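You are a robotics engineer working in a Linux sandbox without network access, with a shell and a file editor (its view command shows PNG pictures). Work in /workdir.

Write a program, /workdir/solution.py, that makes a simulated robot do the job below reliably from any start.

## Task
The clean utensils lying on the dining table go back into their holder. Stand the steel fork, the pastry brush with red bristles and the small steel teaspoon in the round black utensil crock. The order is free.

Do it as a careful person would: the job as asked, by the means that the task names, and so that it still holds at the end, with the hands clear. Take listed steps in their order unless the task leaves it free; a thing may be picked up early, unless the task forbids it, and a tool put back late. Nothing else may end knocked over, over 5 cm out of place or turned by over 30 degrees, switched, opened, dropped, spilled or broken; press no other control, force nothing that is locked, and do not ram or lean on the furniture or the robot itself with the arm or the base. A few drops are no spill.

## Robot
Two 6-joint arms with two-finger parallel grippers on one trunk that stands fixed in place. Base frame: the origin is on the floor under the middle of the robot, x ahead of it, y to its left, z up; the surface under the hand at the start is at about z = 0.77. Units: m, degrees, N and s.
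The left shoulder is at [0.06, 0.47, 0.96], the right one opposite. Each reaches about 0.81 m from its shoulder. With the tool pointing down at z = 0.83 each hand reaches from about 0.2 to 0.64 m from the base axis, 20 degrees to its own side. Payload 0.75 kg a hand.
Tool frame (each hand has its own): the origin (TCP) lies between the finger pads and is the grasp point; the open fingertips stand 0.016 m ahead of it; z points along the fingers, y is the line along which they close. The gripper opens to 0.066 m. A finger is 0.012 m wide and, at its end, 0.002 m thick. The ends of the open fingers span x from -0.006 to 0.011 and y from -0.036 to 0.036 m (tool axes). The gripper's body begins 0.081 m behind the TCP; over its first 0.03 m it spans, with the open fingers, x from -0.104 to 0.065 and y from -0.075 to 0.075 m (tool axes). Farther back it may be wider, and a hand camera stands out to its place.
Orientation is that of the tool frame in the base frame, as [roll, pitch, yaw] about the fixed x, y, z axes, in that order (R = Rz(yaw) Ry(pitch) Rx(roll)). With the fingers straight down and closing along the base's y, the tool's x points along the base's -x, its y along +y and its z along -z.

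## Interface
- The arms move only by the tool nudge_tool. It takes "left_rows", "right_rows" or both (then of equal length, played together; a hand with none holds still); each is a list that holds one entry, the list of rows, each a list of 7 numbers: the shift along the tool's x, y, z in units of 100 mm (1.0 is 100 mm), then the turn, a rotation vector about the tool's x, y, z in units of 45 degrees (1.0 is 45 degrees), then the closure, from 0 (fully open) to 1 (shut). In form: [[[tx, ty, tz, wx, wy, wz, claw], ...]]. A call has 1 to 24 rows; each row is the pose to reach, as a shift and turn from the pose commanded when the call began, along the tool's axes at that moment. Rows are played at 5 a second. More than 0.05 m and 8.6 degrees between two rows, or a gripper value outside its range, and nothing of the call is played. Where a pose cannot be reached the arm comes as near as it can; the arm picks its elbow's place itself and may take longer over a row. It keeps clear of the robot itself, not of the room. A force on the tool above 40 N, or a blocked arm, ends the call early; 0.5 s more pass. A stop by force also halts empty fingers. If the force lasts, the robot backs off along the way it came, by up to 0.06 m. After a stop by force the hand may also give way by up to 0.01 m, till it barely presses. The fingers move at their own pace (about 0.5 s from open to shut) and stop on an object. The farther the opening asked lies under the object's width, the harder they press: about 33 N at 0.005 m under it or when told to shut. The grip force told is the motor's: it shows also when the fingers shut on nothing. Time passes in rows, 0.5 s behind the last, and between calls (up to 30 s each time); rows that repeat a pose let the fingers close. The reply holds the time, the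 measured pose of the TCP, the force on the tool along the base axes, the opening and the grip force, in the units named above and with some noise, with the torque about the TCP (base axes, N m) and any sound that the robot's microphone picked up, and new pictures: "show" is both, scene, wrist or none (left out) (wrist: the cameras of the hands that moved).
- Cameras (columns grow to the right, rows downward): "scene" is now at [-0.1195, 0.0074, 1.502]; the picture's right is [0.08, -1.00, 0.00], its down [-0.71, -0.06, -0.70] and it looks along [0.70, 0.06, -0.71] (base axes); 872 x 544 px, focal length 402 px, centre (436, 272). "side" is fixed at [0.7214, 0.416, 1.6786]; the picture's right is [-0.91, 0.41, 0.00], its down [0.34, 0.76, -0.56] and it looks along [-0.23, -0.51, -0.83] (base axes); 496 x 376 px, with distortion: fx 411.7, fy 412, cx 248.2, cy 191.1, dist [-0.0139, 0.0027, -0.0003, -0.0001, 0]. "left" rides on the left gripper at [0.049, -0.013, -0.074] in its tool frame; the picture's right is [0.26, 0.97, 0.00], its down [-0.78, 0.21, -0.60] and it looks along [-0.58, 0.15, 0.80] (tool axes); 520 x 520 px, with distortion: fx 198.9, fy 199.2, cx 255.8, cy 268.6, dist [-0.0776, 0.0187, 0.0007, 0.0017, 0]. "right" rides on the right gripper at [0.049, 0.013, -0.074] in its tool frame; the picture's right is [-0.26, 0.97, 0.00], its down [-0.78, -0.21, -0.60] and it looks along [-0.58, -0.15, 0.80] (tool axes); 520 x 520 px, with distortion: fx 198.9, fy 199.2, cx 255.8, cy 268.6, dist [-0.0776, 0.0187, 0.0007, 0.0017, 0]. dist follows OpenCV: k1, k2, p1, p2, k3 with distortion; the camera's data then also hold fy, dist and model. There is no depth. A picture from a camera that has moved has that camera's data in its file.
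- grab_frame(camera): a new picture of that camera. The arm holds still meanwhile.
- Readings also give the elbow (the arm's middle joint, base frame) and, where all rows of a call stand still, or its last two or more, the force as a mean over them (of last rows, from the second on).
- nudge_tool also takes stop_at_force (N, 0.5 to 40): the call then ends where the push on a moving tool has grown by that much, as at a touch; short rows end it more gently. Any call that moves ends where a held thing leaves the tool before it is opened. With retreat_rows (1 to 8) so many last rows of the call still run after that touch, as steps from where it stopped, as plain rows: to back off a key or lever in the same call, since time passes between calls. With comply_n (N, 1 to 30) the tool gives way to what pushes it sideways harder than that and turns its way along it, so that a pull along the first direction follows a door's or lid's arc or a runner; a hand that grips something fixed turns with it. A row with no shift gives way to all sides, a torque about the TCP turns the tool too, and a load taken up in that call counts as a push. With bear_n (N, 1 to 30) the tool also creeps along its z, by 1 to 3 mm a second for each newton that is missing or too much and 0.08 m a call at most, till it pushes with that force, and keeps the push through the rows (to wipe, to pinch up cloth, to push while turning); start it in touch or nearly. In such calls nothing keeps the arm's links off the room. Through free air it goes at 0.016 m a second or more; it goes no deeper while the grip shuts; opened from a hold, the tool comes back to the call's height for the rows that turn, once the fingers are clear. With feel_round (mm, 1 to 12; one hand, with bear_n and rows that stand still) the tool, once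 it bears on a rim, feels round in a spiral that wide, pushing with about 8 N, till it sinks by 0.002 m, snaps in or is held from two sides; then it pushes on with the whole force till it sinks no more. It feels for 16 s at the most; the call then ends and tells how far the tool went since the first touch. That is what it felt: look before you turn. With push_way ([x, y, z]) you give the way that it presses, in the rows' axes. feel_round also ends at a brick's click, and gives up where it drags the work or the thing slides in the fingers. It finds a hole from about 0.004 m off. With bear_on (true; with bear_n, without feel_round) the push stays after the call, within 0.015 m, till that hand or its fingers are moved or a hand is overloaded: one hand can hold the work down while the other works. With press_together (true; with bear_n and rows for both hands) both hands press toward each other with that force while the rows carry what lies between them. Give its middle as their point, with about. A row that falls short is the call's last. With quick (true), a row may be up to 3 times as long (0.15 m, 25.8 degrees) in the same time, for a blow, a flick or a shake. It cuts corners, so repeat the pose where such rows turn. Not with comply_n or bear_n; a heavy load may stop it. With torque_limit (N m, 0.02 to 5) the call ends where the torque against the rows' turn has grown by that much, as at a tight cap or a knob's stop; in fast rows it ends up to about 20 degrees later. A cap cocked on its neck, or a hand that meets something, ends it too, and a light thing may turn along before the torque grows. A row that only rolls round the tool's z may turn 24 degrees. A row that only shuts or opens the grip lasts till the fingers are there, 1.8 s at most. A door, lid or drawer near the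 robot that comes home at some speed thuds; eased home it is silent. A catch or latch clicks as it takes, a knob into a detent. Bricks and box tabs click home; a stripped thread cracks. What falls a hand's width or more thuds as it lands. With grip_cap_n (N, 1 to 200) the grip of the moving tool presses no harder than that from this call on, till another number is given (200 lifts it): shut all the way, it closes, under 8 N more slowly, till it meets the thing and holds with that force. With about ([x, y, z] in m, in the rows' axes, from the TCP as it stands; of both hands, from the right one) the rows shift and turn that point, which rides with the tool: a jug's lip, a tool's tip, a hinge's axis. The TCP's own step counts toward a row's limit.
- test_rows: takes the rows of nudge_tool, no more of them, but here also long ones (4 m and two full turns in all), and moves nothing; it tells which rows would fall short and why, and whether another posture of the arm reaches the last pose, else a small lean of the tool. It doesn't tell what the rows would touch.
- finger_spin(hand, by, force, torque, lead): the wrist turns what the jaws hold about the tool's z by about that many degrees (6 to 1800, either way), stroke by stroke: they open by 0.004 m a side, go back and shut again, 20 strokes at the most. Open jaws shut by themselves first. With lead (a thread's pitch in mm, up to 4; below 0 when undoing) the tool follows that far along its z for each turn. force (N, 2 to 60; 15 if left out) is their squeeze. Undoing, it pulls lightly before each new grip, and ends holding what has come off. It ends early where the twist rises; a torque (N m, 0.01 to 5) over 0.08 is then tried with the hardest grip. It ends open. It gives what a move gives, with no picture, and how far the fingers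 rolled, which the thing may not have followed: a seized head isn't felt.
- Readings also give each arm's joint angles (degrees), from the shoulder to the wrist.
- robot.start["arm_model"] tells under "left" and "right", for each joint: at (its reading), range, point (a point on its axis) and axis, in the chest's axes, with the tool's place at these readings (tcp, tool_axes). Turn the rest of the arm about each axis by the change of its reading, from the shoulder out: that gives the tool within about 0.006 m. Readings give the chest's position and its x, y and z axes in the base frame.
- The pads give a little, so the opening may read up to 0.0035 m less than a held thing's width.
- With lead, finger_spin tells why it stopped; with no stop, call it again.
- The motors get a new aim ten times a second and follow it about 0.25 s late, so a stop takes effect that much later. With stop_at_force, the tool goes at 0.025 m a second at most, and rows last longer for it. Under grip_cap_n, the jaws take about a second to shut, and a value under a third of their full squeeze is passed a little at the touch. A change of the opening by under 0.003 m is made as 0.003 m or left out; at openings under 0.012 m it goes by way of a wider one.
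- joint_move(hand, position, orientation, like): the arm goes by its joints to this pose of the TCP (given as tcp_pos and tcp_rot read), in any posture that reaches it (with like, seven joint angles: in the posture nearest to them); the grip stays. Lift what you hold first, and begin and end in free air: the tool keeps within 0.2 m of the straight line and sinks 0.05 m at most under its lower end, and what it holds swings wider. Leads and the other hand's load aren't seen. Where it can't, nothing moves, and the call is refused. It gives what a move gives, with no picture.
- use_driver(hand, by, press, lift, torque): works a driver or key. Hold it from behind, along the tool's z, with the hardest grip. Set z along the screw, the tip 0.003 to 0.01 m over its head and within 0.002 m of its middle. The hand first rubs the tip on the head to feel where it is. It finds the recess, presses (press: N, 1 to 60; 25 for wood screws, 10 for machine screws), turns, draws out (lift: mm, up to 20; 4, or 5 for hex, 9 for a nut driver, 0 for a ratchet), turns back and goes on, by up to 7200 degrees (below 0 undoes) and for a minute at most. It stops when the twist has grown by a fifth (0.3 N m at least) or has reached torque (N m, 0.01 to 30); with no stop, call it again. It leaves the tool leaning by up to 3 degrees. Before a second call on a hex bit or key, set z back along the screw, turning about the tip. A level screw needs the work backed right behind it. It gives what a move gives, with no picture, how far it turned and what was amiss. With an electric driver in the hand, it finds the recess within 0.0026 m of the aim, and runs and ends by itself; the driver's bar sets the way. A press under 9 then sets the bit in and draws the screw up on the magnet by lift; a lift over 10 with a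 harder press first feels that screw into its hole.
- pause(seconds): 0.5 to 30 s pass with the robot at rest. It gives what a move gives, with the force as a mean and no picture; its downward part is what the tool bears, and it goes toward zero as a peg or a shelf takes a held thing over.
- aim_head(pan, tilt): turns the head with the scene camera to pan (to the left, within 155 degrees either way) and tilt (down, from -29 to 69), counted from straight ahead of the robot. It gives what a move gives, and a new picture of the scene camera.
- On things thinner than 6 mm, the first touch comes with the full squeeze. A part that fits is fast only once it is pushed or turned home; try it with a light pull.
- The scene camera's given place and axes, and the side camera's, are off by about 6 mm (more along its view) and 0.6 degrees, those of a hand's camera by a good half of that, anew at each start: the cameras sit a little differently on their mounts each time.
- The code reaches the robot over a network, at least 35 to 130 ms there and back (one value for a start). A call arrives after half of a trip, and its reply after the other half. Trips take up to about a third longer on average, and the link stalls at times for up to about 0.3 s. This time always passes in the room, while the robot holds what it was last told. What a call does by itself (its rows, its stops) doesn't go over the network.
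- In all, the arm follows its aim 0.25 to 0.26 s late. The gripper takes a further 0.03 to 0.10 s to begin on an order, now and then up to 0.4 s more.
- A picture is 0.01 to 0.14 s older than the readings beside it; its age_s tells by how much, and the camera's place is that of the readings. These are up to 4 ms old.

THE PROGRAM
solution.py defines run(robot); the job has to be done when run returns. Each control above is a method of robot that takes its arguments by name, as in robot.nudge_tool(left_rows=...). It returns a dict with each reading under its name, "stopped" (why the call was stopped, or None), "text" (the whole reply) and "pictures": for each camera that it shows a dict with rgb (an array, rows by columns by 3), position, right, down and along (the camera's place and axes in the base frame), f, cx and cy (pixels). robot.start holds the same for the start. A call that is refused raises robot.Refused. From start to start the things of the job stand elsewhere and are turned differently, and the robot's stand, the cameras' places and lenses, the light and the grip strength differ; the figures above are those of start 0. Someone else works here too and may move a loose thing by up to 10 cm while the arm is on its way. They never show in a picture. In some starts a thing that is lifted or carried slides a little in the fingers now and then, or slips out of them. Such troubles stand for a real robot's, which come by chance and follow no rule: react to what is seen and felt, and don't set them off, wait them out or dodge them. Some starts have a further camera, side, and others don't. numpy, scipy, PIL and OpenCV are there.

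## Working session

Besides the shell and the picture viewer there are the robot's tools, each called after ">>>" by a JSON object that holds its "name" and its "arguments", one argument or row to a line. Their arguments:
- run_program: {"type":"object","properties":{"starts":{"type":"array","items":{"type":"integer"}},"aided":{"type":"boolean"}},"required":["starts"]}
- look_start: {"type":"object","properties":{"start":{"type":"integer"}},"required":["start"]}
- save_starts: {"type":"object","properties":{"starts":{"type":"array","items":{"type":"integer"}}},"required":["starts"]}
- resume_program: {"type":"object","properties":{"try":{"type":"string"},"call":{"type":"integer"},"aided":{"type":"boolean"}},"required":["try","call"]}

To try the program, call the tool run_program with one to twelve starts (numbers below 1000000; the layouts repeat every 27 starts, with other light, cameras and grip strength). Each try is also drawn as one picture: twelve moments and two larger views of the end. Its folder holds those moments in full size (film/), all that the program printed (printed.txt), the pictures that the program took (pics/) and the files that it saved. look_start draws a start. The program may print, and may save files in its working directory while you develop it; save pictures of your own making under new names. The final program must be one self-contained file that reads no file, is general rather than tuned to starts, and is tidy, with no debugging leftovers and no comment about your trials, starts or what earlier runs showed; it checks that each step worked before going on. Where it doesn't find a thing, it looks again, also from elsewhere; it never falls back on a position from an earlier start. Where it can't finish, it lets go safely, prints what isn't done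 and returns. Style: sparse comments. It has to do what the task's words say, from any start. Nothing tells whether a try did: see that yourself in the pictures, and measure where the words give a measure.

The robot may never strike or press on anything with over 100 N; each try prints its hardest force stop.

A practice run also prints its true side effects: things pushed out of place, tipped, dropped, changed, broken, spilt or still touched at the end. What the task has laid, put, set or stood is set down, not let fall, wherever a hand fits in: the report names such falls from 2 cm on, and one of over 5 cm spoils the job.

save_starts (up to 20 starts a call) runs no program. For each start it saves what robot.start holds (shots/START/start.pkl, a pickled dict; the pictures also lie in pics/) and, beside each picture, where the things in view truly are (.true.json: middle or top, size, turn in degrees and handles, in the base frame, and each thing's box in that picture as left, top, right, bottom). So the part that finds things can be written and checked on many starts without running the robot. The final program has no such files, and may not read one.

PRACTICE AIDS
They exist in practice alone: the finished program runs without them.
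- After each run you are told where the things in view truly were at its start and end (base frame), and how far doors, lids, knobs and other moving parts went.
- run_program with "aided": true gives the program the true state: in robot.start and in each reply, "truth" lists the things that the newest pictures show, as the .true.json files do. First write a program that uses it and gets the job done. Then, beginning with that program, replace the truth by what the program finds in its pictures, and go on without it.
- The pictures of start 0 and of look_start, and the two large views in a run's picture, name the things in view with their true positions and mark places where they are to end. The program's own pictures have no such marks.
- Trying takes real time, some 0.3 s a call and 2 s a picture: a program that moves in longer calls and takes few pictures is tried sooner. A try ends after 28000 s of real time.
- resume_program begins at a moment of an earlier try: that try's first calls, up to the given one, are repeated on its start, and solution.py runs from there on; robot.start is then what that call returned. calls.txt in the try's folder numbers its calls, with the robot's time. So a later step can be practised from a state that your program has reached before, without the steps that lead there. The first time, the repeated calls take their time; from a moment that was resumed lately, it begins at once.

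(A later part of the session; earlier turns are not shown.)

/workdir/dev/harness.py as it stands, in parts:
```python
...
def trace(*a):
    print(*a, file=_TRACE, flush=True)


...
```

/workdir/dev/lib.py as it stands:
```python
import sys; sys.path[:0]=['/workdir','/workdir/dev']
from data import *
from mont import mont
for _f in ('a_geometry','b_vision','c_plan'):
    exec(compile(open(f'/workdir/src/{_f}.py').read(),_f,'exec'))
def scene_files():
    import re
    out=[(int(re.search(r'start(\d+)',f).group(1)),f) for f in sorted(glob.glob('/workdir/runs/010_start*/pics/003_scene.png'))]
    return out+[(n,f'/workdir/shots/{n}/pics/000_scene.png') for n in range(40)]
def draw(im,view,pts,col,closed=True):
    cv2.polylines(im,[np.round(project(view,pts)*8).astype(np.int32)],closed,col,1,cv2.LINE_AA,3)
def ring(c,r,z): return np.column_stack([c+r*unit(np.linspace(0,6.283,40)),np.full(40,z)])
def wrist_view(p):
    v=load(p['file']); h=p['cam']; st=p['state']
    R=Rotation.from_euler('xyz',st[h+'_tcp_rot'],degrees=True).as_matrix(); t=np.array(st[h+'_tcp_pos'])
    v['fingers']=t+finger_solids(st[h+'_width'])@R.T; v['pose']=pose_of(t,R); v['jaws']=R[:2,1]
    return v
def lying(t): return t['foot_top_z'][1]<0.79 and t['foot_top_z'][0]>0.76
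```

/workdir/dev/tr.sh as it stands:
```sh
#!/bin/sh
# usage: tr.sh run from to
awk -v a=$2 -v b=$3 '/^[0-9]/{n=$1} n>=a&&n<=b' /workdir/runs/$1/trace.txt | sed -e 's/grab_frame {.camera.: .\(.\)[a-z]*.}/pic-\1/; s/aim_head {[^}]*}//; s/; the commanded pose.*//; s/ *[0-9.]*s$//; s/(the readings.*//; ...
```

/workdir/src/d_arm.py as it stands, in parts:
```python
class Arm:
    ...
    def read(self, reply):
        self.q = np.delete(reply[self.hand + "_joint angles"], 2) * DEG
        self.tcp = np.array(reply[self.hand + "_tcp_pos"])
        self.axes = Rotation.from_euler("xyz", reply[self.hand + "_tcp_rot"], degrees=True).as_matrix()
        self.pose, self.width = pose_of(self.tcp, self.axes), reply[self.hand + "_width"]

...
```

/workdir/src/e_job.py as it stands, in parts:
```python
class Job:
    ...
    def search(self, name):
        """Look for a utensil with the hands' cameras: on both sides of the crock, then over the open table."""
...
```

>>> {"name": "run_program", "arguments": {
  "starts": [553,554,555,556,557,558,559,560,561,562,563,564],
  "aided": true
}}

```text
start 553: the program ran to its end; ended at 499 s after 232 calls; force stops 0; side effects: none; picture: runs/036_start553/film.png
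truly, at the start (base frame, m): teaspoon middle [0.545, 0.216, 0.772], turned 21.0 degrees; utensil crock middle [0.594, -0.265, 0.855], turned 123.0 degrees; pastry brush middle [0.648, 0.107, 0.776], turned -161.0 degrees; fork middle [0.608, -0.063, 0.772], turned -153.0 degrees
truly, at the end (base frame, m): teaspoon middle [0.623, -0.3, 0.837], turned 133.0 degrees; utensil crock middle [0.594, -0.265, 0.855], turned 123.0 degrees; pastry brush middle [0.592, -0.315, 0.877], turned 117.0 degrees; fork middle [0.594, -0.228, 0.859], turned -127.0 degrees
teaspoon: it is no longer there
fork: the fingers missed it
fork: stopped in row 8 (right hand): the held thing left the tool
The teaspoon, the fork and the pastry brush are in the crock.

start 554: the program ran to its end; ended at 284 s after 129 calls; force stops 0; side effects: none; picture: runs/036_start554/film.png
truly, at the start (base frame, m): teaspoon middle [0.528, 0.146, 0.772], turned -173.0 degrees; utensil crock middle [0.587, -0.323, 0.855], turned 159.0 degrees; pastry brush middle [0.433, -0.031, 0.776], turned -32.0 degrees; fork middle [0.594, -0.153, 0.772], turned 16.0 degrees
truly, at the end (base frame, m): teaspoon middle [0.6, -0.362, 0.836], turned 115.0 degrees; utensil crock middle [0.587, -0.323, 0.855], turned 159.0 degrees; pastry brush middle [0.612, -0.353, 0.904], turned 99.0 degrees; fork middle [0.599, -0.276, 0.864], turned -115.0 degrees
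teaspoon: it is no longer there
The teaspoon, the fork and the pastry brush are in the crock.

start 555: the program ran to its end; ended at 358 s after 168 calls; force stops 0; side effects: none; picture: runs/036_start555/film.png
truly, at the start (base frame, m): teaspoon middle [0.539, 0.095, 0.772], turned 86.0 degrees; utensil crock middle [0.516, -0.356, 0.855], turned 89.0 degrees; pastry brush middle [0.609, -0.041, 0.776], turned 177.0 degrees; fork middle [0.43, -0.151, 0.772], turned -89.0 degrees
truly, at the end (base frame, m): teaspoon middle [0.502, -0.394, 0.837], turned 82.0 degrees; utensil crock middle [0.516, -0.356, 0.855], turned 89.0 degrees; pastry brush middle [0.513, -0.319, 0.872], turned -124.0 degrees; fork middle [0.554, -0.356, 0.86], turned 149.0 degrees
teaspoon: the fingers missed it
teaspoon: it is no longer there
The teaspoon, the fork and the pastry brush are in the crock.

start 556: the program ran to its end; ended at 277 s after 130 calls; force stops 0; side effects: none; picture: runs/036_start556/film.png
truly, at the start (base frame, m): teaspoon middle [0.486, 0.235, 0.772], turned 1.0 degrees; utensil crock middle [0.741, -0.221, 0.855], turned 22.0 degrees; pastry brush middle [0.678, 0.135, 0.776], turned 156.0 degrees; fork middle [0.453, 0.068, 0.772], turned 69.0 degrees
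truly, at the end (base frame, m): teaspoon middle [0.708, -0.216, 0.837], turned -12.0 degrees; utensil crock middle [0.741, -0.221, 0.855], turned 22.0 degrees; pastry brush middle [0.711, -0.194, 0.873], turned -10.0 degrees; fork middle [0.729, -0.268, 0.861], turned 36.0 degrees
The teaspoon, the fork and the pastry brush are in the crock.

start 557: the program ran to its end; ended at 210 s after 94 calls; force stops 0; side effects: none; picture: runs/036_start557/film.png
truly, at the start (base frame, m): teaspoon middle [0.708, 0.308, 0.772], turned 71.0 degrees; utensil crock middle [0.657, -0.135, 0.855], turned 13.0 degrees; pastry brush middle [0.476, 0.15, 0.776], turned 172.0 degrees; fork middle [0.473, 0.013, 0.772], turned 67.0 degrees
truly, at the end (base frame, m): teaspoon middle [0.793, 0.337, 0.772], turned 71.0 degrees; utensil crock middle [0.657, -0.135, 0.855], turned 13.0 degrees; pastry brush middle [0.619, -0.163, 0.876], turned 70.0 degrees; fork middle [0.674, -0.1, 0.86], turned -139.0 degrees
teaspoon: it is no longer there
Not done: the teaspoon still lies on the table.

start 558: the program ran to its end; ended at 613 s after 302 calls; force stops 0; side effects: none; picture: runs/036_start558/film.png
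truly, at the start (base frame, m): teaspoon middle [0.637, 0.18, 0.772], turned -58.0 degrees; utensil crock middle [0.572, -0.061, 0.855], turned -23.0 degrees; pastry brush middle [0.46, 0.149, 0.776], turned 16.0 degrees; fork middle [0.53, 0.076, 0.772], turned 180.0 degrees
truly, at the end (base frame, m): teaspoon middle [0.553, -0.085, 0.834], turned 72.0 degrees; utensil crock middle [0.572, -0.061, 0.855], turned -23.0 degrees; pastry brush middle [0.527, -0.064, 0.875], turned -11.0 degrees; fork middle [0.582, -0.019, 0.861], turned -94.0 degrees
teaspoon: it is no longer there
teaspoon: it is no longer there
teaspoon: stopped in row 9 (right hand): the held thing left the tool
teaspoon: it is no longer there
teaspoon: it is no longer there
teaspoon: it is no longer there
teaspoon: stopped in row 7 (right hand): the held thing left the tool
teaspoon: it is no longer there
teaspoon: it is no longer there
The teaspoon, the fork and the pastry brush are in the crock.

start 559: the program ran to its end; ended at 305 s after 151 calls; force stops 0; side effects: none; picture: runs/036_start559/film.png
truly, at the start (base frame, m): teaspoon middle [0.67, 0.317, 0.772], turned -2.0 degrees; utensil crock middle [0.57, -0.283, 0.855], turned 141.0 degrees; pastry brush middle [0.569, 0.127, 0.776], turned 168.0 degrees; fork middle [0.459, -0.025, 0.772], turned 121.0 degrees
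truly, at the end (base frame, m): teaspoon middle [0.56, -0.239, 0.837], turned -84.0 degrees; utensil crock middle [0.57, -0.283, 0.855], turned 141.0 degrees; pastry brush middle [0.608, -0.259, 0.875], turned -120.0 degrees; fork middle [0.6, -0.312, 0.861], turned 142.0 degrees
pastry brush: stopped in row 6 (right hand): the held thing left the tool
The teaspoon, the fork and the pastry brush are in the crock.

start 560: the program ran to its end; ended at 466 s after 213 calls; force stops 0; side effects: none; picture: runs/036_start560/film.png
truly, at the start (base frame, m): teaspoon middle [0.486, 0.227, 0.772], turned 156.0 degrees; utensil crock middle [0.583, -0.156, 0.855], turned -161.0 degrees; pastry brush middle [0.6, 0.105, 0.776], turned 180.0 degrees; fork middle [0.611, 0.043, 0.772], turned -172.0 degrees
truly, at the end (base frame, m): teaspoon middle [0.627, -0.164, 0.837], turned 173.0 degrees; utensil crock middle [0.583, -0.156, 0.855], turned -161.0 degrees; pastry brush middle [0.6, -0.196, 0.874], turned 148.0 degrees; fork middle [0.57, -0.114, 0.862], turned -94.0 degrees
fork: stopped in row 7 (left hand): the held thing left the tool
fork: stopped in row 12 (left hand): the held thing left the tool
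pastry brush: stopped in row 8 (left hand): the held thing left the tool
The teaspoon, the fork and the pastry brush are in the crock.

start 561: the program ran to its end; ended at 402 s after 194 calls; force stops 0; side effects: none; picture: runs/036_start561/film.png
truly, at the start (base frame, m): teaspoon middle [0.624, 0.259, 0.772], turned -73.0 degrees; utensil crock middle [0.719, -0.249, 0.855], turned -88.0 degrees; pastry brush middle [0.466, 0.04, 0.776], turned 16.0 degrees; fork middle [0.549, -0.08, 0.772], turned 180.0 degrees
truly, at the end (base frame, m): teaspoon middle [0.742, -0.212, 0.837], turned -102.0 degrees; utensil crock middle [0.719, -0.249, 0.855], turned -88.0 degrees; pastry brush middle [0.677, -0.236, 0.875], turned -10.0 degrees; fork middle [0.751, -0.272, 0.861], turned 165.0 degrees
fork: stopped in row 17 (right hand): the held thing left the tool
pastry brush: the fingers do not come down beside it
The teaspoon, the fork and the pastry brush are in the crock.

start 562: the program ran to its end; ended at 315 s after 147 calls; force stops 0; side effects: none; picture: runs/036_start562/film.png
truly, at the start (base frame, m): teaspoon middle [0.518, 0.274, 0.772], turned -32.0 degrees; utensil crock middle [0.49, -0.186, 0.855], turned -170.0 degrees; pastry brush middle [0.627, 0.108, 0.776], turned -165.0 degrees; fork middle [0.432, -0.048, 0.772], turned 6.0 degrees
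truly, at the end (base frame, m): teaspoon middle [0.494, -0.228, 0.836], turned 116.0 degrees; utensil crock middle [0.49, -0.186, 0.855], turned -170.0 degrees; pastry brush middle [0.447, -0.162, 0.875], turned -72.0 degrees; fork middle [0.518, -0.161, 0.86], turned -174.0 degrees
The teaspoon, the fork and the pastry brush are in the crock.

start 563: the program ran to its end; ended at 324 s after 157 calls; force stops 0; side effects: none; picture: runs/036_start563/film.png
truly, at the start (base frame, m): teaspoon middle [0.579, 0.138, 0.772], turned 150.0 degrees; utensil crock middle [0.744, -0.285, 0.855], turned -43.0 degrees; pastry brush middle [0.491, -0.037, 0.776], turned 177.0 degrees; fork middle [0.546, -0.197, 0.772], turned 99.0 degrees
truly, at the end (base frame, m): teaspoon middle [0.786, -0.272, 0.837], turned 167.0 degrees; utensil crock middle [0.744, -0.285, 0.855], turned -43.0 degrees; pastry brush middle [0.701, -0.267, 0.876], turned -30.0 degrees; fork middle [0.777, -0.313, 0.861], turned 160.0 degrees
fork: stopped in row 8 (right hand): the held thing left the tool
The teaspoon, the fork and the pastry brush are in the crock.

start 564: the program ran to its end; ended at 528 s after 240 calls; force stops 3, the hardest at 40 N; side effects: none; picture: runs/036_start564/film.png
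truly, at the start (base frame, m): teaspoon middle [0.533, 0.252, 0.772], turned -152.0 degrees; utensil crock middle [0.712, -0.169, 0.855], turned -20.0 degrees; pastry brush middle [0.488, 0.123, 0.776], turned -4.0 degrees; fork middle [0.649, 0.084, 0.772], turned 73.0 degrees
truly, at the end (base frame, m): teaspoon middle [0.741, -0.145, 0.836], turned -143.0 degrees; utensil crock middle [0.712, -0.169, 0.855], turned -20.0 degrees; pastry brush middle [0.686, -0.207, 0.875], turned 52.0 degrees; fork middle [0.674, -0.157, 0.86], turned -11.0 degrees
fork: the fingers missed it
fork: the fingers missed it
fork: the fingers missed it
The teaspoon, the fork and the pastry brush are in the crock.
```

```bash
cd /workdir; python3 dev/land.py pa 'runs/036*'; python3 dev/land.py fo 'runs/036*'; python3 dev/land.py te 'runs/036*'; grep "release\|# rim\|# crock" runs/036_start554/trace.txt | cut -c1-160; dev/tr.sh 036_start554 114 130 | cut -c1-230
```

```text
036_start553 b  75 fall 15 lean  7 foot [ 34 -13] upper r61 -> lean  8 dfoot [-1 -1] upper [ 62 -13] end  9 advance>stand>move
036_start555 b  80 fall 10 lean 13 foot [-9 21] upper r43 -> lean 22 dfoot [-1  1] upper [67 26] end 22 ance>stand>let_go>grip
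036_start556 b -65 fall 15 lean  9 foot [  3 -22] upper r41 -> lean 19 dfoot [2 1] upper [70 -9] end 19 ance>stand>let_go>grip
036_start557 b  65 fall  5 lean  6 foot [  7 -29] upper r41 -> lean  6 dfoot [ 0 -1] upper [ 28 -34] end 13 ance>stand>let_go>grip
036_start558 b -65 fall  4 lean  9 foot [19  8] upper r51 -> lean 10 dfoot [ 0 -1] upper [54  0] end 15 ance>stand>let_go>grip
036_start559 b -60 fall 14 lean  9 foot [ 11 -23] upper r49 -> lean 14 dfoot [0 0] upper [ 60 -33] end 14 ance>stand>let_go>grip
036_start560 b  75 fall  4 lean 10 foot [  6 -25] upper r49 -> lean 16 dfoot [1 0] upper [ 64 -25] end 16 ance>stand>let_go>grip
036_start561 b -65 fall  8 lean 12 foot [13 -8] upper r57 -> lean 16 dfoot [0 0] upper [ 69 -20] end 16 ance>stand>let_go>grip
036_start563 b -64 fall 10 lean 11 foot [23  8] upper r63 -> lean 13 dfoot [-1  0] upper [68 14] end 13 ance>stand>let_go>grip
036_start553 b  84 fall 40 lean  8 foot [-14  12] upper r16 -> lean 22 dfoot [1 6] upper [46 49] end 22 ance>stand>let_go>grip
036_start554 b  70 fall 32 lean 10 foot [20  4] upper r52 -> lean 13 dfoot [3 2] upper [63 15] end 12 ance>stand>let_go>grip
036_start555 b  80 fall 15 lean  9 foot [-1 19] upper r34 -> lean 19 dfoot [3 1] upper [60 24] end 19 ance>stand>let_go>grip
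036_start556 b  75 fall 31 lean  7 foot [10 15] upper r36 -> lean 16 dfoot [ 9 11] upper [67 13] end 16 ance>stand>let_go>grip
036_start557 b  75 fall 19 lean 16 foot [-4 12] upper r47 -> lean 19 dfoot [13  2] upper [67  1] end 19 ance>stand>let_go>grip
036_start558 b  75 fall 28 lean 11 foot [ 10 -10] upper r46 -> lean 16 dfoot [ 1 -4] upper [ 53 -40] end 16 ance>stand>let_go>grip
036_start559 b  74 fall 30 lean 12 foot [  3 -10] upper r41 -> lean 16 dfoot [ 8 -3] upper [ 51 -43] end 16 ance>stand>let_go>grip
036_start560 b  76 fall 23 lean  9 foot [10 16] upper r42 -> lean 15 dfoot [5 2] upper [61 25] end 15 ance>stand>let_go>grip
036_start561 b  75 fall 20 lean 11 foot [ 11 -10] upper r46 -> lean 17 dfoot [3 0] upper [65  3] end 17 ance>stand>let_go>grip
036_start562 b  75 fall 17 lean 14 foot [-4 20] upper r44 -> lean 18 dfoot [2 2] upper [51 35] end 18 ance>stand>let_go>grip
036_start563 b  75 fall 25 lean  6 foot [  0 -20] upper r27 -> lean 16 dfoot [ 3 -2] upper [ 42 -52] end 16 ance>stand>let_go>grip
036_start564 b  75 fall 19 lean  9 foot [10 -6] upper r39 -> lean 19 dfoot [1 4] upper [68  9] end 19 ance>stand>let_go>grip
036_start553 b  54 fall 14 lean  8 foot [27 10] upper r46 -> lean 15 dfoot [-1  0] upper [57 26] end 15 ance>stand>let_go>grip
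036_start554 b  55 fall 17 lean 17 foot [11 -4] upper r49 -> lean 20 dfoot [8 0] upper [63 -4] end 20 ance>stand>let_go>grip
036_start555 b  50 fall 16 lean 17 foot [12 -7] upper r50 -> lean 18 dfoot [ 6 -5] upper [ 58 -18] end 18 ance>stand>let_go>grip
036_start556 b  55 fall 81 lean 16 foot [-4  2] upper r32 -> lean 15 dfoot [21  0] upper [50 -2] end 16 ance>stand>let_go>grip
036_start558 b -60 fall 70 lean 21 foot [-19 -10] upper r29 -> lean 19 dfoot [22 -3] upper [ 41 -31] end 19 ance>stand>let_go>grip
036_start559 b  55 fall 21 lean 15 foot [20  0] upper r53 -> lean 15 dfoot [8 3] upper [62  0] end 15 ance>stand>let_go>grip
036_start560 b  55 fall 18 lean  9 foot [24  0] upper r45 -> lean 15 dfoot [4 2] upper [61  8] end 15 ance>stand>let_go>grip
036_start561 b  70 fall 29 lean  6 foot [18  5] upper r32 -> lean 16 dfoot [8 4] upper [47 38] end 16 ance>stand>let_go>grip
036_start562 b  55 fall 22 lean 19 foot [ 7 -8] upper r50 -> lean 21 dfoot [11 -4] upper [64 -6] end 21 ance>stand>let_go>grip
036_start563 b  70 fall 39 lean  8 foot [16 -1] upper r35 -> lean 17 dfoot [12 -6] upper [ 45 -42] end 17 ance>stand>let_go>grip
036_start564 b  70 fall 37 lean 12 foot [15  1] upper r42 -> lean 21 dfoot [ 0 -1] upper [62 -3] end 21 ance>stand>let_go>grip
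# release c0.4 [0.6033 -0.3645 0.9108 h114 t-38] foot[  6. -13.] head[ 26. -59.] te in10.7 b55
# crock [ 0.592  -0.3165] 0.6814
# rim [ 0.5879 -0.3299  0.9345]
# release c0.4 [0.6031 -0.3640 0.9108 h114 t-38] foot[  6. -13.] head[ 26. -59.] te in10.7 b55
# rim [ 0.5883 -0.3249  0.9385]
# release c0.4 [0.6033 -0.3615 0.9108 h114 t-38] foot[  6. -13.] head[ 26. -59.] te in10.7 b55
# release c0.9 [0.5938 -0.2709 0.9520 h-108 t-57] foot[-6. 18.] head[ 9. 64.] fo in18.8 b70
# crock [ 0.5925 -0.317 ] 0.7100
# rim None
# crock [ 0.5925 -0.317 ] 0.6998
# rim None
# release c1.7 [0.6312 -0.3246 0.9559 h-36 t56] foot[24. 10.] head[ 62. -18.] pa in34.6 b-65
# crock [ 0.5925 -0.317 ] 0.6544
# rim [ 0.5982 -0.3317  0.9485]
# release c1.7 [0.6337 -0.3283 0.9559 h-36 t56] foot[24. 10.] head[ 62. -18.] pa in34.6 b-65
# rim [ 0.5966 -0.3294  0.95  ]
# release c1.7 [0.6329 -0.3271 0.9559 h-36 t56] foot[24. 10.] head[ 62. -18.] pa in34.6 b-65

114 advance>stand>travel r t258 r22 [0.5309 -0.2327 1.0844] h19 t31.9 l-0.1 F19 w0.0164 g33
115 advance>stand>travel r t263 r22 [0.5944 -0.3249 1.1421] h-36 t55.4 l-0.2 F27 w0.0164 g33 miss [-0.4 0.5 -2.2] 
116 advance>stand>crock_moved pic-s te [0.6, -0.362, 0.836] y115 z[0.774, 0.898]; pa [0.579, -0.312, 1.071] y134 z[0.968, 1.173]; fo [0.592, -0.279, 0.862] y-96 z[0.774, 0.951]
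# crock [ 0.5925 -0.317 ] 0.6544
117 advance>stand>move r t266 r14 [0.6143 -0.3253 1.0303] h-36 t55.7 l-0.3 F5 w0.0164 g33 miss [-0.8 -0.4 -0.9] 
118 advance>stand>look pic-r te [0.6, -0.362, 0.836] y115 z[0.774, 0.898]; pa [0.597, -0.313, 0.957] y135 z[0.854, 1.059]; fo [0.593, -0.278, 0.862] y-99 z[0.774, 0.951]
# rim [ 0.5982 -0.3317 0.9485]
# release c1.7 [0.6337 -0.3283 0.9559 h-36 t56] foot[24. 10.] head[ 62. -18.] pa in34.6 b-65
119 advance>stand>move r t269 r8 [0.6354 -0.3284 0.9970] h-36 t56.8 l0.7 F12 w0.0164 g33 miss [ 1.7 -0.1 8.7] 
120 advance>stand>look pic-r te [0.6, -0.362, 0.836] y115 z[0.774, 0.898]; pa [0.619, -0.316, 0.923] y129 z[0.821, 1.026]; fo [0.6, -0.276, 0.863] y-115 z[0.774, 0.952]
# rim [ 0.5966 -0.3294 0.95 ]
# release c1.7 [0.6329 -0.3271 0.9559 h-36 t56] foot[24. 10.] head[ 62. -18.] pa in34.6 b-65
121 advance>stand>settle>move r t270 r2 [0.6368 -0.3307 0.9959] h-36 t56.9 l0.8 F21 w0.0161 g33 miss [ 4. -3.6 7.5] 
122 advance>stand>settle>move r t272 r2 [0.6363 -0.3314 0.9955] h-36 t56.8 l0.9 F22 w0.0161 g33 miss [ 3.4 -4.3 7.2] 
123 advance>stand>move r t274 r9 [0.6374 -0.3343 0.9940] h-36 t58.5 l1.9 F28 w0.0161 g33 miss [ 4.5 -7.1 30.1] 
124 advance>stand>debug_look>look pic-r te [0.6, -0.362, 0.836] y115 z[0.774, 0.898]; pa [0.62, -0.319, 0.921] y126 z[0.819, 1.023]; fo [0.599, -0.276, 0.863] y-115 z[0.773, 0.953]
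125 advance>stand>let_go>grip r t276 r3 [0.6293 -0.3249 0.9570] h-36 t55.0 l-0.5 F5 w0.0273 g0
126 advance>stand>move r t279 r12 [0.6256 -0.3201 1.0493] h-36 t53.7 l-0.6 F10 w0.0273 g0 miss [-3.6 4.7 -7.7] 
127 clear_hands>travel r t282 r15 [0.2676 -0.4458 1.1162] h1 t-0.7 l1.1 F13 w0.0273 g0 miss [-2.4 4.2 -3.8] 
128 clear_hands>rest_at>hop r t283 r0 [0.2681 -0.4491 1.1165] h0 t-0.7 l0.2 F14 w0.0273 g0
129 survey te [0.6, -0.362, 0.836] y115 z[0.774, 0.898]; pa [0.612, -0.353, 0.904] y99 z[0.81, 0.997]; fo [0.599, -0.276, 0.864] y-115 z[0.774, 0.953]
# survey [ 0.593 -0.3175] {} 0.6542
```

```bash
cd /workdir; cat > tmp/ms.py <<'E'
import glob,re,sys
rows=[]
for f in sorted(sum((glob.glob(a+'/trace.txt') for a in sys.argv[1:]),[])):
    L=open(f).read().split('\n'); cur=None
    for i,l in enumerate(L):
        if l.startswith('# release'): name=re.search(r' (te|fo|pa) in',l).group(1); cur=cur if cur is not None else []
        if cur is not None and re.search(r'stand>(settle>)?move ',l) and 'miss' in L[i+1]:
            cur.append(('s' if 'settle' in l else '')+L[i+1].split('[')[1].split(']')[0].split()[2])
        if cur is not None and ('let_go' in l or 'clear_hands' in l):
            rows.append((f[5:17],name,cur)); cur=None
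for r in rows:
    v=[float(x.strip('s')) for x in r[2]]
    if v and max(v)>4: print(*r)
print(len(rows))
E
python3 tmp/ms.py 'runs/03*'; dev/tr.sh 036_start564 0 300 | grep -n "force\|w0.000\|# plan\|# touch" | cut -c1-200
```

```text
030_start271 te ['5.5', '1.5', '0.6']
030_start273 pa ['-0.5', '1.7', 's-2.3', '9.9']
030_start274 pa ['0.6', '2.6', 's-1.4', '7.5']
030_start277 fo ['6.1', '-1.4', '0.3']
030_start283 pa ['-1.1', '2.8', '11.3']
031_start297 fo ['4.3', '12.', 's10.8', 's8.4', '0.8']
031_start297 pa ['-0.1', '11.7', 's-4.9', '-1.1']
031_start306 te ['16.2', '7.4', 's4.7', '-0.5']
031_start314 fo ['-3.2', '5.3', '1.6']
031_start317 te ['4.2', '0.4', '0.6']
032_start332 fo ['4.4', '2.2', 's0.5', '-0.5']
032_start336 te ['6.6', '3.1', '2.']
032_start338 pa ['-1.2', '7.5', 's4.8', 's4.4', '27.6']
032_start345 fo ['4.4', '-1.4', '-0.6']
032_start348 fo ['10.5', '0.7', 's-1.6', '-0.9']
033_start359 te ['-2.1', '-1.3', 's-0.5', '20.2']
036_start553 pa ['-3.5', '-1.6', '7.1']
036_start554 pa ['-0.9', '8.7', 's7.5', 's7.2', '30.1']
036_start561 fo ['6.4', '-1.9', '-0.2']
036_start563 fo ['-7.4', '-3.4', 's-10.8', 's-5.2', '5.4']
161
6:# plan 6.1956 l c0.0 [0.5383 0.2672 0.7735 h30 t-15] te in45.0 b-75 op33 sl12 right None
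22:# touch 0.0018 0.0028 -0.0023
40:# plan 3.7438 r c3.7 [0.3986 0.0485 0.7739 h14 t20] te in14.0 b70 op35 sl12 None None
56:# touch 0.0030 0.0011 0.0020
83:# plan 0.4115 left [0.6611 0.1635 0.7753 h-60 t38] [0.0756 0. ] [-0.0698 0.0716]
90:63 advance>rake>grip l t145 r3 [0.6787 0.1457 0.7992] h-60 t37.5 l-0.2 F11 w0.0000 g24
91:64 advance>rake>settle>move l t146 r3 [0.6835 0.1410 0.8096] h-60 t38.9 l0.6 F17 w0.0000 g24 stopped in row 3 (left hand): the force on the tool passed its limit at 40 N 
92:65 advance>rake>settle>move>hop l t147 r0 [0.6861 0.1375 0.8155] h-59 t39.9 l0.8 F4 w0.0000 g0 stopped (left hand): the force on the tool passed its limit at 40 N miss [ 6.3 -1.2 22.2] 
93:66 advance>rake>settle>move l t149 r5 [0.6798 0.1400 0.8048] h-60 t38.3 l0.1 F23 w0.0000 g0 miss [-0. 1.4 11.5] 
94:67 advance>rake>touch_down>move l t151 r6 [0.6885 0.1369 0.8109] h-60 t40.6 l1.7 F16 w0.0000 g0 miss [ 8.7 -1.7 32.6] 
95:68 advance>rake>touch_down l t152 r3 [0.6889 0.1366 0.8082] h-60 t40.9 l1.9 F7 w0.0000 g0
96:69 advance>rake>touch_down l t153 r3 [0.6902 0.1358 0.8119] h-60 t41.3 l2.1 F5 w0.0000 g0 stopped in row 3 (left hand): the force on the tool passed its limit at 40 N 
97:70 advance>rake>touch_down l t154 r2 [0.6825 0.1386 0.7914] h-60 t39.8 l0.8 F35 w0.0000 g0
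98:71 advance>rake>move l t159 r18 [0.6623 0.1618 0.7981] h-59 t41.0 l1.5 F31 w0.0000 g0
99:72 advance>rake>move l t163 r18 [0.6137 0.2104 0.7967] h-59 t40.7 l1.9 F22 w0.0000 g0 miss [ 1. 0.1 10.3] 
100:73 advance>rake>move l t165 r8 [0.6133 0.2119 0.8893] h-58 t42.2 l2.9 F9 w0.0000 g0 miss [-0.4 1.5 12.6] 
101:74 clear_hands>travel l t170 r19 [0.2623 0.4487 1.1224] h0 t2.1 l-1.1 F7 w0.0000 g0 miss [-7.7 -1.3 2.4] 
102:75 clear_hands>rest_at>hop l t170 r0 [0.2687 0.4500 1.1168] h0 t-0.2 l-0.1 F14 w0.0000 g0
105:# plan 0.5511 left [0.6537 0.1402 0.7753 h-45 t38] [0.0504 0. ] [-0.0259 0.0966]
112:81 advance>rake>grip l t185 r3 [0.6699 0.1225 0.7976] h-45 t37.5 l-0.1 F13 w0.0000 g25
113:82 advance>rake>touch_down>move l t187 r6 [0.6725 0.1202 0.7897] h-45 t39.3 l0.1 F23 w0.0000 g25 miss [ 2.7 -3. 11.4] 
114:83 advance>rake>touch_down l t188 r3 [0.6726 0.1202 0.7897] h-45 t39.4 l0.2 F21 w0.0000 g25
115:84 advance>rake>touch_down l t189 r3 [0.6728 0.1200 0.7901] h-45 t39.4 l0.2 F11 w0.0000 g25
116:85 advance>rake>move l t192 r13 [0.6635 0.1493 0.7899] h-45 t39.8 l0.1 F27 w0.0000 g25
117:86 advance>rake>move l t195 r13 [0.6457 0.2140 0.7882] h-45 t39.8 l0.3 F21 w0.0000 g25 miss [-1.3 -2.6 3.2] 
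118:87 advance>rake>move l t198 r8 [0.6457 0.2144 0.8639] h-45 t39.5 l0.1 F10 w0.0000 g25 miss [ 0.1 0.4 -4.3] 
119:88 clear_hands>travel l t202 r20 [0.2711 0.4478 1.1198] h-1 t0.0 l-0.2 F9 w0.0000 g24 miss [ 1.1 -2.2 -0.2] 
120:89 clear_hands>rest_at>hop l t203 r0 [0.2708 0.4490 1.1195] h-0 t0.0 l-0.2 F2 w0.0000 g25
123:# plan 7.4599 l c2.9 [0.6177 0.1750 0.7747 h95 t-30] fo in94.5 b120 op40 sl12 right None
139:# touch -0.0024 -0.0012 0.0031
140:101 advance>relay>pick>grip l t226 r3 [0.6322 0.1605 0.7800] h108 t-30.5 l-0.1 F19 w0.0000 g25
148:# plan 7.3976 l c2.4 [0.6270 0.1755 0.7751 h-78 t35] fo in94.5 b-125 op41 sl12 right None
163:# touch -0.0127 -0.0046 0.0059
164:117 advance>relay>pick>grip l t260 r3 [0.6518 0.1842 0.7835] h-75 t36.1 l0.4 F7 w0.0000 g25
171:# plan 3.1621 l c0.0 [0.4785 0.1297 0.7725 h-3 t-5] pa in90.0 b95 op41 sl11 right None
187:# touch -0.0026 -0.0020 0.0000
201:# plan 1.0641 r c1.1 [0.4206 0.0848 0.7747 h43 t30] pa in35.0 b60 op41 sl12 None None
216:# touch 0.0038 -0.0023 0.0015
244:# plan 8.4639 l c3.6 [0.6421 0.1759 0.7747 h113 t-30] fo in94.5 b120 op47 sl12 right None
260:# touch -0.0025 -0.0017 0.0041
261:184 advance>relay>pick>grip l t407 r3 [0.6608 0.1856 0.7807] h116 t-30.3 l0.1 F8 w0.0000 g22
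269:# plan 7.0337 l c2.2 [0.6312 0.1948 0.7743 h-57 t25] fo in119.0 b-115 op39 sl12 right None
284:# touch -0.0119 -0.0024 0.0065
298:# plan 2.0526 r c2.1 [0.4593 -0.0190 0.7735 h74 t15] fo in20.0 b75 op35 sl12 None None
314:# touch -0.0013 -0.0006 0.0006
```

```bash
cd /workdir; dev/tr.sh 036_start558 0 215 | grep "survey\|# plan\|# sight\|# closely\|# touch\|pic-\|left the" | cut -c1-170
```

```text
3 survey te [0.637, 0.18, 0.772] y-58 z[0.77, 0.775]
# survey [ 0.591 -0.063] {te(0.654 0.181 y-53 s0.51) fo(0.547 0.075 y-180 s0.58) pa(0.468 0.147 y16 s0.49)} 0.7226
# plan 6.0293 l c0.4 [0.6441 0.1943 0.7747 h-53 t30] te in45.0 b60 op33 sl12 right None
5 advance>relay>pick>sight>look pic-l te [0.637, 0.18, 0.772] y-58 z[0.77, 0.775]
# sight (0.634 0.177 y-54 s0.57)
7 advance>relay>pick>look_closely>look pic-l te [0.637, 0.18, 0.772] y-58 z[0.77, 0.775]
# closely (0.636 0.180 y-54 s0.49)
12 advance>relay>pick>look_closely>look pic-l te [0.637, 0.18, 0.772] y-58 z[0.77, 0.775]
# closely (0.636 0.182 y-54 s0.40)
# touch 0.0006 -0.0005 0.0015
26 survey te [0.408, -0.123, 0.772] y-62 z[0.77, 0.775]
# survey [ 0.5905 -0.0635] {te(0.420 -0.125 y-60 s0.61) fo(0.547 0.074 y-180 s0.59) pa(0.468 0.147 y16 s0.49)} 0.7226
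# plan 2.2285 r c2.2 [0.3961 -0.0835 0.7747 h-60 t30] te in14.0 b60 op35 sl12 None None
28 advance>stand>pick>sight>look pic-r te [0.408, -0.123, 0.772] y-62 z[0.77, 0.775]
# sight (0.399 -0.111 y-62 s0.51)
30 advance>stand>pick>look_closely>look pic-r te [0.408, -0.123, 0.772] y-62 z[0.77, 0.775]
# closely (0.396 -0.112 y-62 s0.20)
35 survey te [0.408, -0.123, 0.772] y-62 z[0.77, 0.775]
# survey [ 0.5905 -0.0635] {te(0.420 -0.125 y-60 s0.61) fo(0.547 0.074 y-180 s0.60) pa(0.468 0.147 y16 s0.50)} 0.7202
# plan 3.0640 r c3.1 [0.3958 -0.0827 0.7735 h-57 t15] te in14.0 b75 op36 sl12 None None
37 advance>stand>pick>sight>look pic-r te [0.408, -0.123, 0.772] y-62 z[0.77, 0.775]
# sight (0.399 -0.111 y-63 s0.57)
39 advance>stand>pick>look_closely>look pic-r te [0.408, -0.123, 0.772] y-62 z[0.77, 0.775]
# closely (0.398 -0.114 y-62 s0.36)
45 advance>stand>pick>look_closely>look pic-r te [0.408, -0.123, 0.772] y-62 z[0.77, 0.775]
# closely (0.397 -0.116 y-63 s0.19)
50 survey te [0.408, -0.123, 0.772] y-62 z[0.77, 0.775]
# survey [ 0.5905 -0.0635] {te(0.420 -0.125 y-60 s0.61) fo(0.547 0.074 y-180 s0.59) pa(0.476 0.149 y16 s0.49)} 0.7217
# plan 3.3903 r c3.4 [0.3961 -0.0835 0.7747 h120 t-30] te in14.0 b-60 op35 sl12 None None
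53 advance>stand>pick>sight>look pic-r te [0.408, -0.123, 0.772] y-62 z[0.77, 0.775]
# sight (0.405 -0.108 y-62 s0.63)
55 advance>stand>pick>look_closely>look pic-r te [0.408, -0.123, 0.772] y-62 z[0.77, 0.775]
# closely (0.404 -0.111 y-62 s0.60)
62 advance>stand>pick>look_closely>look pic-r te [0.408, -0.123, 0.772] y-62 z[0.77, 0.775]
# closely (0.403 -0.113 y-62 s0.55)
# touch -0.0027 -0.0007 -0.0068
65 advance>stand>travel r t130 r22 [0.4057 -0.0681 0.8579] h106 t-18.5 l-10.3 F13 w0.0000 g26 stopped in row 9 (right hand): the held thing left the tool
68 survey te [0.417, -0.108, 0.772] y-67 z[0.77, 0.775]
# survey [ 0.5905 -0.0635] {te(0.429 -0.110 y-65 s0.57) fo(0.547 0.074 y-180 s0.59) pa(0.468 0.147 y16 s0.49)} 0.7237
# plan 4.4428 r c4.4 [0.4087 -0.0660 0.7735 h-65 t15] te in14.0 b75 op35 sl12 None None
70 advance>stand>pick>sight>look pic-r te [0.417, -0.108, 0.772] y-67 z[0.77, 0.775]
# sight (0.409 -0.095 y-67 s0.55)
72 advance>stand>pick>look_closely>look pic-r te [0.417, -0.108, 0.772] y-67 z[0.77, 0.775]
# closely (0.408 -0.099 y-67 s0.32)
78 advance>stand>pick>look_closely>look pic-r te [0.417, -0.108, 0.772] y-67 z[0.77, 0.775]
# closely (0.408 -0.100 y-67 s0.17)
83 survey te [0.417, -0.108, 0.772] y-67 z[0.77, 0.775]
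# survey [ 0.5905 -0.0635] {te(0.429 -0.110 y-65 s0.57) fo(0.547 0.074 y-180 s0.59) pa(0.468 0.147 y16 s0.49)} 0.7217
# plan 5.9089 l c1.4 [0.5450 0.0736 0.7747 h170 t-30] fo in94.5 b120 op35 sl11 left None
86 advance>relay>pick>sight>look pic-l te [0.417, -0.108, 0.772] y-67 z[0.77, 0.775]
# sight (0.528 0.077 y-175 s0.57)
88 advance>relay>pick>look_closely>look pic-l te [0.417, -0.108, 0.772] y-67 z[0.77, 0.775]
# closely (0.528 0.080 y-175 s0.55)
95 advance>relay>pick>look_closely>look pic-l te [0.417, -0.108, 0.772] y-67 z[0.77, 0.775]
# closely (0.530 0.081 y-175 s0.54)
# touch 0.0021 0.0003 -0.0030
111 survey te [0.417, -0.108, 0.772] y-67 z[0.77, 0.775]
# survey [ 0.5905 -0.0635] {te(0.430 -0.110 y-65 s0.57) fo(0.521 0.272 y41 s0.57) pa(0.468 0.147 y16 s0.50)} 0.7264
# plan 1.6004 l c1.6 [0.4696 0.2271 0.7735 h41 t15] fo in20.0 b75 op35 sl12 None None
113 advance>stand>pick>sight>look pic-l te [0.417, -0.108, 0.772] y-67 z[0.77, 0.775]
# sight (0.506 0.279 y46 s0.50)
115 advance>stand>pick>look_closely>look pic-l te [0.417, -0.108, 0.772] y-67 z[0.77, 0.775]
# closely (0.506 0.280 y46 s0.47)
121 advance>stand>pick>look_closely>look pic-l te [0.417, -0.108, 0.772] y-67 z[0.77, 0.775]
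# closely (0.506 0.280 y46 s0.48)
# touch -0.0008 0.0008 0.0004
126 advance>stand>crock_moved pic-s te [0.417, -0.108, 0.772] y-67 z[0.77, 0.775]; fo [0.578, -0.03, 1.065] y-62 z[0.976, 1.155]
128 advance>stand>look pic-l te [0.417, -0.108, 0.772] y-67 z[0.77, 0.775]; fo [0.575, -0.031, 0.957] y-63 z[0.868, 1.047]
129 advance>stand>crock_moved pic-s te [0.417, -0.108, 0.772] y-67 z[0.77, 0.775]; fo [0.575, -0.031, 0.957] y-63 z[0.868, 1.047]
131 advance>stand>look pic-l te [0.417, -0.108, 0.772] y-67 z[0.77, 0.775]; fo [0.573, -0.033, 0.912] y-63 z[0.823, 1.002]
134 advance>stand>debug_look>look pic-l te [0.417, -0.108, 0.772] y-67 z[0.77, 0.775]; fo [0.568, -0.032, 0.892] y-62 z[0.802, 0.981]
140 survey te [0.417, -0.108, 0.772] y-67 z[0.77, 0.775]; fo [0.581, -0.02, 0.861] y-94 z[0.774, 0.948]
# survey [ 0.59 -0.063] {te(0.429 -0.110 y-65 s0.58) pa(0.468 0.147 y16 s0.49)} 0.7047
# plan 1.2052 l c1.2 [0.4057 0.1288 0.7743 h-164 t-25] pa in35.0 b-65 op41 sl12 None None
143 advance>stand>pick>sight>look pic-l te [0.417, -0.108, 0.772] y-67 z[0.77, 0.775]; fo [0.581, -0.02, 0.861] y-94 z[0.774, 0.948]
# sight (0.457 0.156 y21 s0.54)
145 advance>stand>pick>look_closely>look pic-l te [0.417, -0.108, 0.772] y-67 z[0.77, 0.775]; fo [0.581, -0.02, 0.861] y-94 z[0.774, 0.948]
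# closely (0.458 0.159 y21 s0.50)
151 advance>stand>pick>look_closely>look pic-l te [0.417, -0.108, 0.772] y-67 z[0.77, 0.775]; fo [0.581, -0.02, 0.861] y-94 z[0.774, 0.948]
# closely (0.458 0.159 y21 s0.39)
# touch -0.0003 0.0015 -0.0015
157 advance>stand>crock_moved pic-s te [0.417, -0.108, 0.772] y-67 z[0.77, 0.775]; pa [0.534, -0.05, 1.075] y3 z[0.972, 1.179]; fo [0.581, -0.02, 0.861] y-94 z[0.774, 0.9
159 advance>stand>look pic-l te [0.417, -0.108, 0.772] y-67 z[0.77, 0.775]; pa [0.532, -0.057, 0.962] y4 z[0.858, 1.065]; fo [0.581, -0.02, 0.861] y-94 z[0.774, 0.948]
161 advance>stand>look pic-l te [0.417, -0.108, 0.772] y-67 z[0.77, 0.775]; pa [0.538, -0.071, 0.904] y3 z[0.801, 1.008]; fo [0.581, -0.02, 0.861] y-94 z[0.774, 0.948]
163 advance>stand>debug_look>look pic-l te [0.417, -0.108, 0.772] y-67 z[0.77, 0.775]; pa [0.538, -0.071, 0.881] y4 z[0.778, 0.985]; fo [0.581, -0.02, 0.861] y-94 z[0.774
169 survey te [0.417, -0.108, 0.772] y-67 z[0.77, 0.775]; pa [0.527, -0.064, 0.875] y-11 z[0.774, 0.976]; fo [0.581, -0.02, 0.861] y-94 z[0.774, 0.948]
# survey [ 0.59 -0.063] {te(0.429 -0.110 y-65 s0.57)} 0.6721
# plan 12.0806 r c12.1 [0.4093 -0.0665 0.7747 h-59 t30] te in14.0 b60 op37 sl12 None None
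171 advance>stand>pick>sight>look pic-r te [0.417, -0.108, 0.772] y-67 z[0.77, 0.775]; pa [0.527, -0.064, 0.875] y-11 z[0.774, 0.976]; fo [0.581, -0.02, 0.861] y-94 z[0.7
# sight (0.409 -0.097 y-66 s0.51)
173 advance>stand>pick>look_closely>look pic-r te [0.417, -0.108, 0.772] y-67 z[0.77, 0.775]; pa [0.527, -0.064, 0.875] y-11 z[0.774, 0.976]; fo [0.581, -0.02, 0.861] y-9
# closely (0.408 -0.097 y-66 s0.20)
178 survey te [0.417, -0.108, 0.772] y-67 z[0.77, 0.775]; pa [0.527, -0.064, 0.875] y-11 z[0.774, 0.976]; fo [0.581, -0.02, 0.861] y-94 z[0.774, 0.948]
# survey [ 0.59 -0.063] {te(0.430 -0.110 y-65 s0.57)} 0.6727
# plan 12.2425 r c1.0 [0.4158 -0.0794 0.7735 h125 t-15] te in29.2 b-75 op37 sl12 right None
181 advance>relay>pick>sight>look pic-r te [0.417, -0.108, 0.772] y-67 z[0.77, 0.775]; pa [0.527, -0.064, 0.875] y-11 z[0.774, 0.976]; fo [0.581, -0.02, 0.861] y-94 z[0.7
# sight (0.415 -0.090 y-67 s0.63)
183 advance>relay>pick>look_closely>look pic-r te [0.417, -0.108, 0.772] y-67 z[0.77, 0.775]; pa [0.527, -0.064, 0.875] y-11 z[0.774, 0.976]; fo [0.581, -0.02, 0.861] y-9
# closely (0.415 -0.094 y-67 s0.61)
189 advance>relay>pick>look_closely>look pic-r te [0.417, -0.108, 0.772] y-67 z[0.77, 0.775]; pa [0.527, -0.064, 0.875] y-11 z[0.774, 0.976]; fo [0.581, -0.02, 0.861] y-9
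# closely (0.414 -0.095 y-67 s0.56)
# touch -0.0002 0.0006 -0.0024
204 survey te [0.436, -0.159, 0.772] y-45 z[0.77, 0.775]; pa [0.527, -0.064, 0.875] y-11 z[0.774, 0.976]; fo [0.581, -0.02, 0.861] y-94 z[0.774, 0.948]
# survey [ 0.59 -0.063] {te(0.448 -0.162 y-44 s0.63)} 0.6723
# plan 9.0597 r c9.1 [0.4135 -0.1285 0.7751 h-44 t35] te in14.0 b55 op35 sl12 None None
206 advance>stand>pick>sight>look pic-r te [0.436, -0.159, 0.772] y-45 z[0.77, 0.775]; pa [0.527, -0.064, 0.875] y-11 z[0.774, 0.976]; fo [0.581, -0.02, 0.861] y-94 z[0.7
# sight (0.424 -0.148 y-44 s0.53)
208 advance>stand>pick>look_closely>look pic-r te [0.436, -0.159, 0.772] y-45 z[0.77, 0.775]; pa [0.527, -0.064, 0.875] y-11 z[0.774, 0.976]; fo [0.581, -0.02, 0.861] y-9
# closely (0.422 -0.149 y-44 s0.23)
215 advance>stand>pick>look_closely>look pic-r te [0.436, -0.159, 0.772] y-45 z[0.77, 0.775]; pa [0.527, -0.064, 0.875] y-11 z[0.774, 0.976]; fo [0.581, -0.02, 0.861] y-9
# closely (0.428 -0.140 y-45 s0.16)
```

```bash
cd /workdir; cat tmp/w.py; dev/tr.sh 036_start564 56 66 | cut -c1-220; python3 tmp/w.py 036_start564 56 92
```

```text
exec(open('/workdir/dev/lib.py').read())
P=run_pictures('runs/'+sys.argv[1]); a,b=map(int,sys.argv[2:4])
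ims=[cv2.imread(p['file']) if p['cam']!='scene' else cv2.resize(cv2.imread(p['file'])[20:280,380:640],(520,520)) for p in P if a<=p['n']<=b]
print([(p['n'],p['cam']) for p in P if a<=p['n']<=b])
cv2.imwrite('tmp/m.png',cv2.resize(np.hstack(ims),None,fx=0.8,fy=0.8,interpolation=cv2.INTER_AREA))

56 clear_hands>travel r t128 r20 [0.2705 -0.4485 1.1195] h1 t0.2 l0.4 F14 w0.0218 g0 miss [ 0.5 1.5 -0.5] 
57 clear_hands>rest_at>hop r t129 r0 [0.2703 -0.4497 1.1192] h0 t0.1 l0.0 F3 w0.0218 g0
58 survey te [0.741, -0.145, 0.836] y-143 z[0.774, 0.898]; fo [0.649, 0.084, 0.772] y73 z[0.77, 0.775]
# survey [ 0.7115 -0.1565] {fo(0.639 0.093 y74 s0.56) pa(0.487 0.129 y-3 s0.53)} 0.7049
# plan 0.4115 left [0.6611 0.1635 0.7753 h-60 t38] [0.0756 0. ] [-0.0698 0.0716]
59 advance>rake>sight>travel l t138 r22 [0.6603 0.1641 0.8648] h-60 t37.6 l0.2 F29 w0.0658 g0 miss [-0.8 0.6 -0.5] 
60 advance>rake>sight>look pic-l te [0.741, -0.145, 0.836] y-143 z[0.774, 0.898]; fo [0.649, 0.084, 0.772] y73 z[0.77, 0.775]
# sight (0.663 0.073 y78 s0.52)
61 advance>rake>move l t143 r11 [0.6797 0.1454 0.8041] h-60 t37.7 l-0.2 F9 w0.0658 g0 miss [-0.2 0.8 -1.1] 
62 advance>rake>look_closely>look pic-l te [0.741, -0.145, 0.836] y-143 z[0.774, 0.898]; fo [0.649, 0.084, 0.772] y73 z[0.77, 0.775]
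# closely (0.666 0.067 y81 s0.33)
63 advance>rake>grip l t145 r3 [0.6787 0.1457 0.7992] h-60 t37.5 l-0.2 F11 w0.0000 g24
64 advance>rake>settle>move l t146 r3 [0.6835 0.1410 0.8096] h-60 t38.9 l0.6 F17 w0.0000 g24 stopped in row 3 (left hand): the force on the tool passed its limit at 40 N 
65 advance>rake>settle>move>hop l t147 r0 [0.6861 0.1375 0.8155] h-59 t39.9 l0.8 F4 w0.0000 g0 stopped (left hand): the force on the tool passed its limit at 40 N miss [ 6.3 -1.2 22.2] 
66 advance>rake>settle>move l t149 r5 [0.6798 0.1400 0.8048] h-60 t38.3 l0.1 F23 w0.0000 g0 miss [-0. 1.4 11.5] 
[(58, 'scene'), (60, 'left'), (62, 'left'), (76, 'scene'), (78, 'left'), (80, 'left'), (90, 'scene')]
```

View /workdir/tmp/m.png

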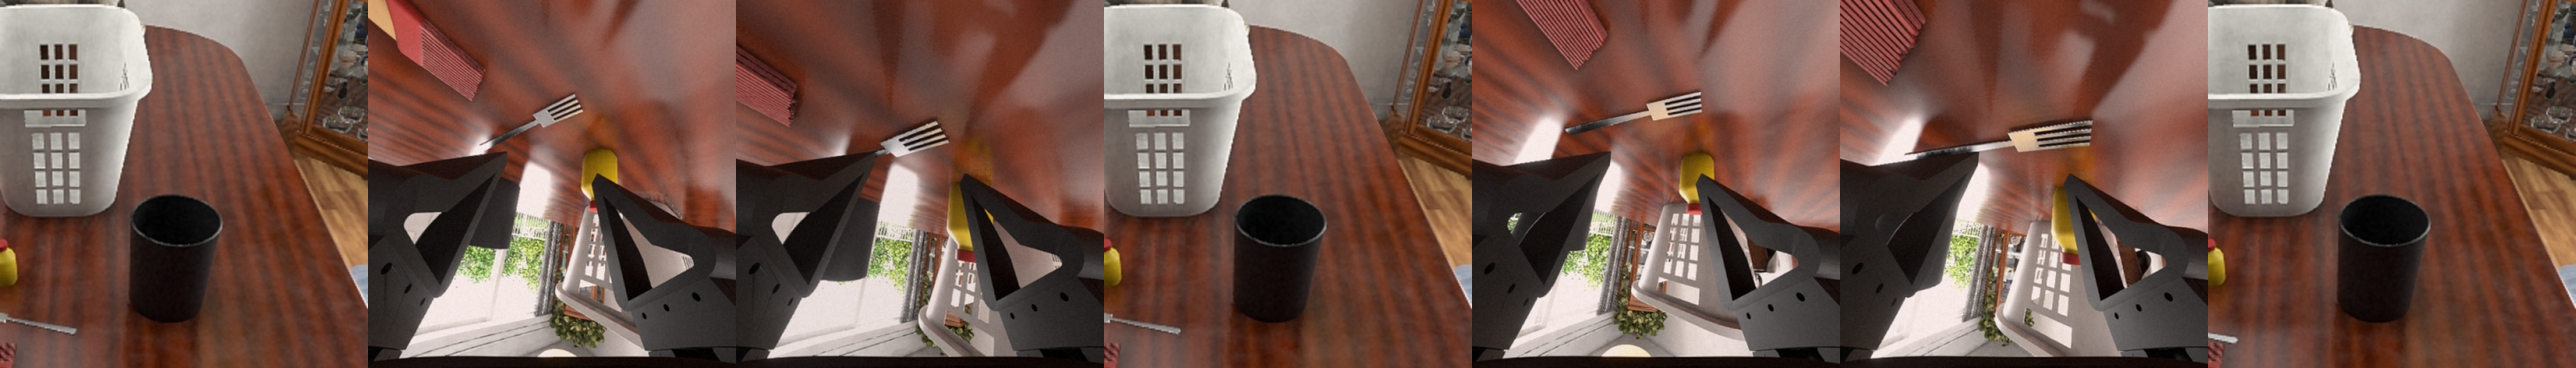

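```bash
cd /workdir; python3 tmp/w.py 036_start558 27 46
```

```text
[(28, 'right'), (30, 'right'), (35, 'scene'), (37, 'right'), (39, 'right'), (45, 'right')]
```

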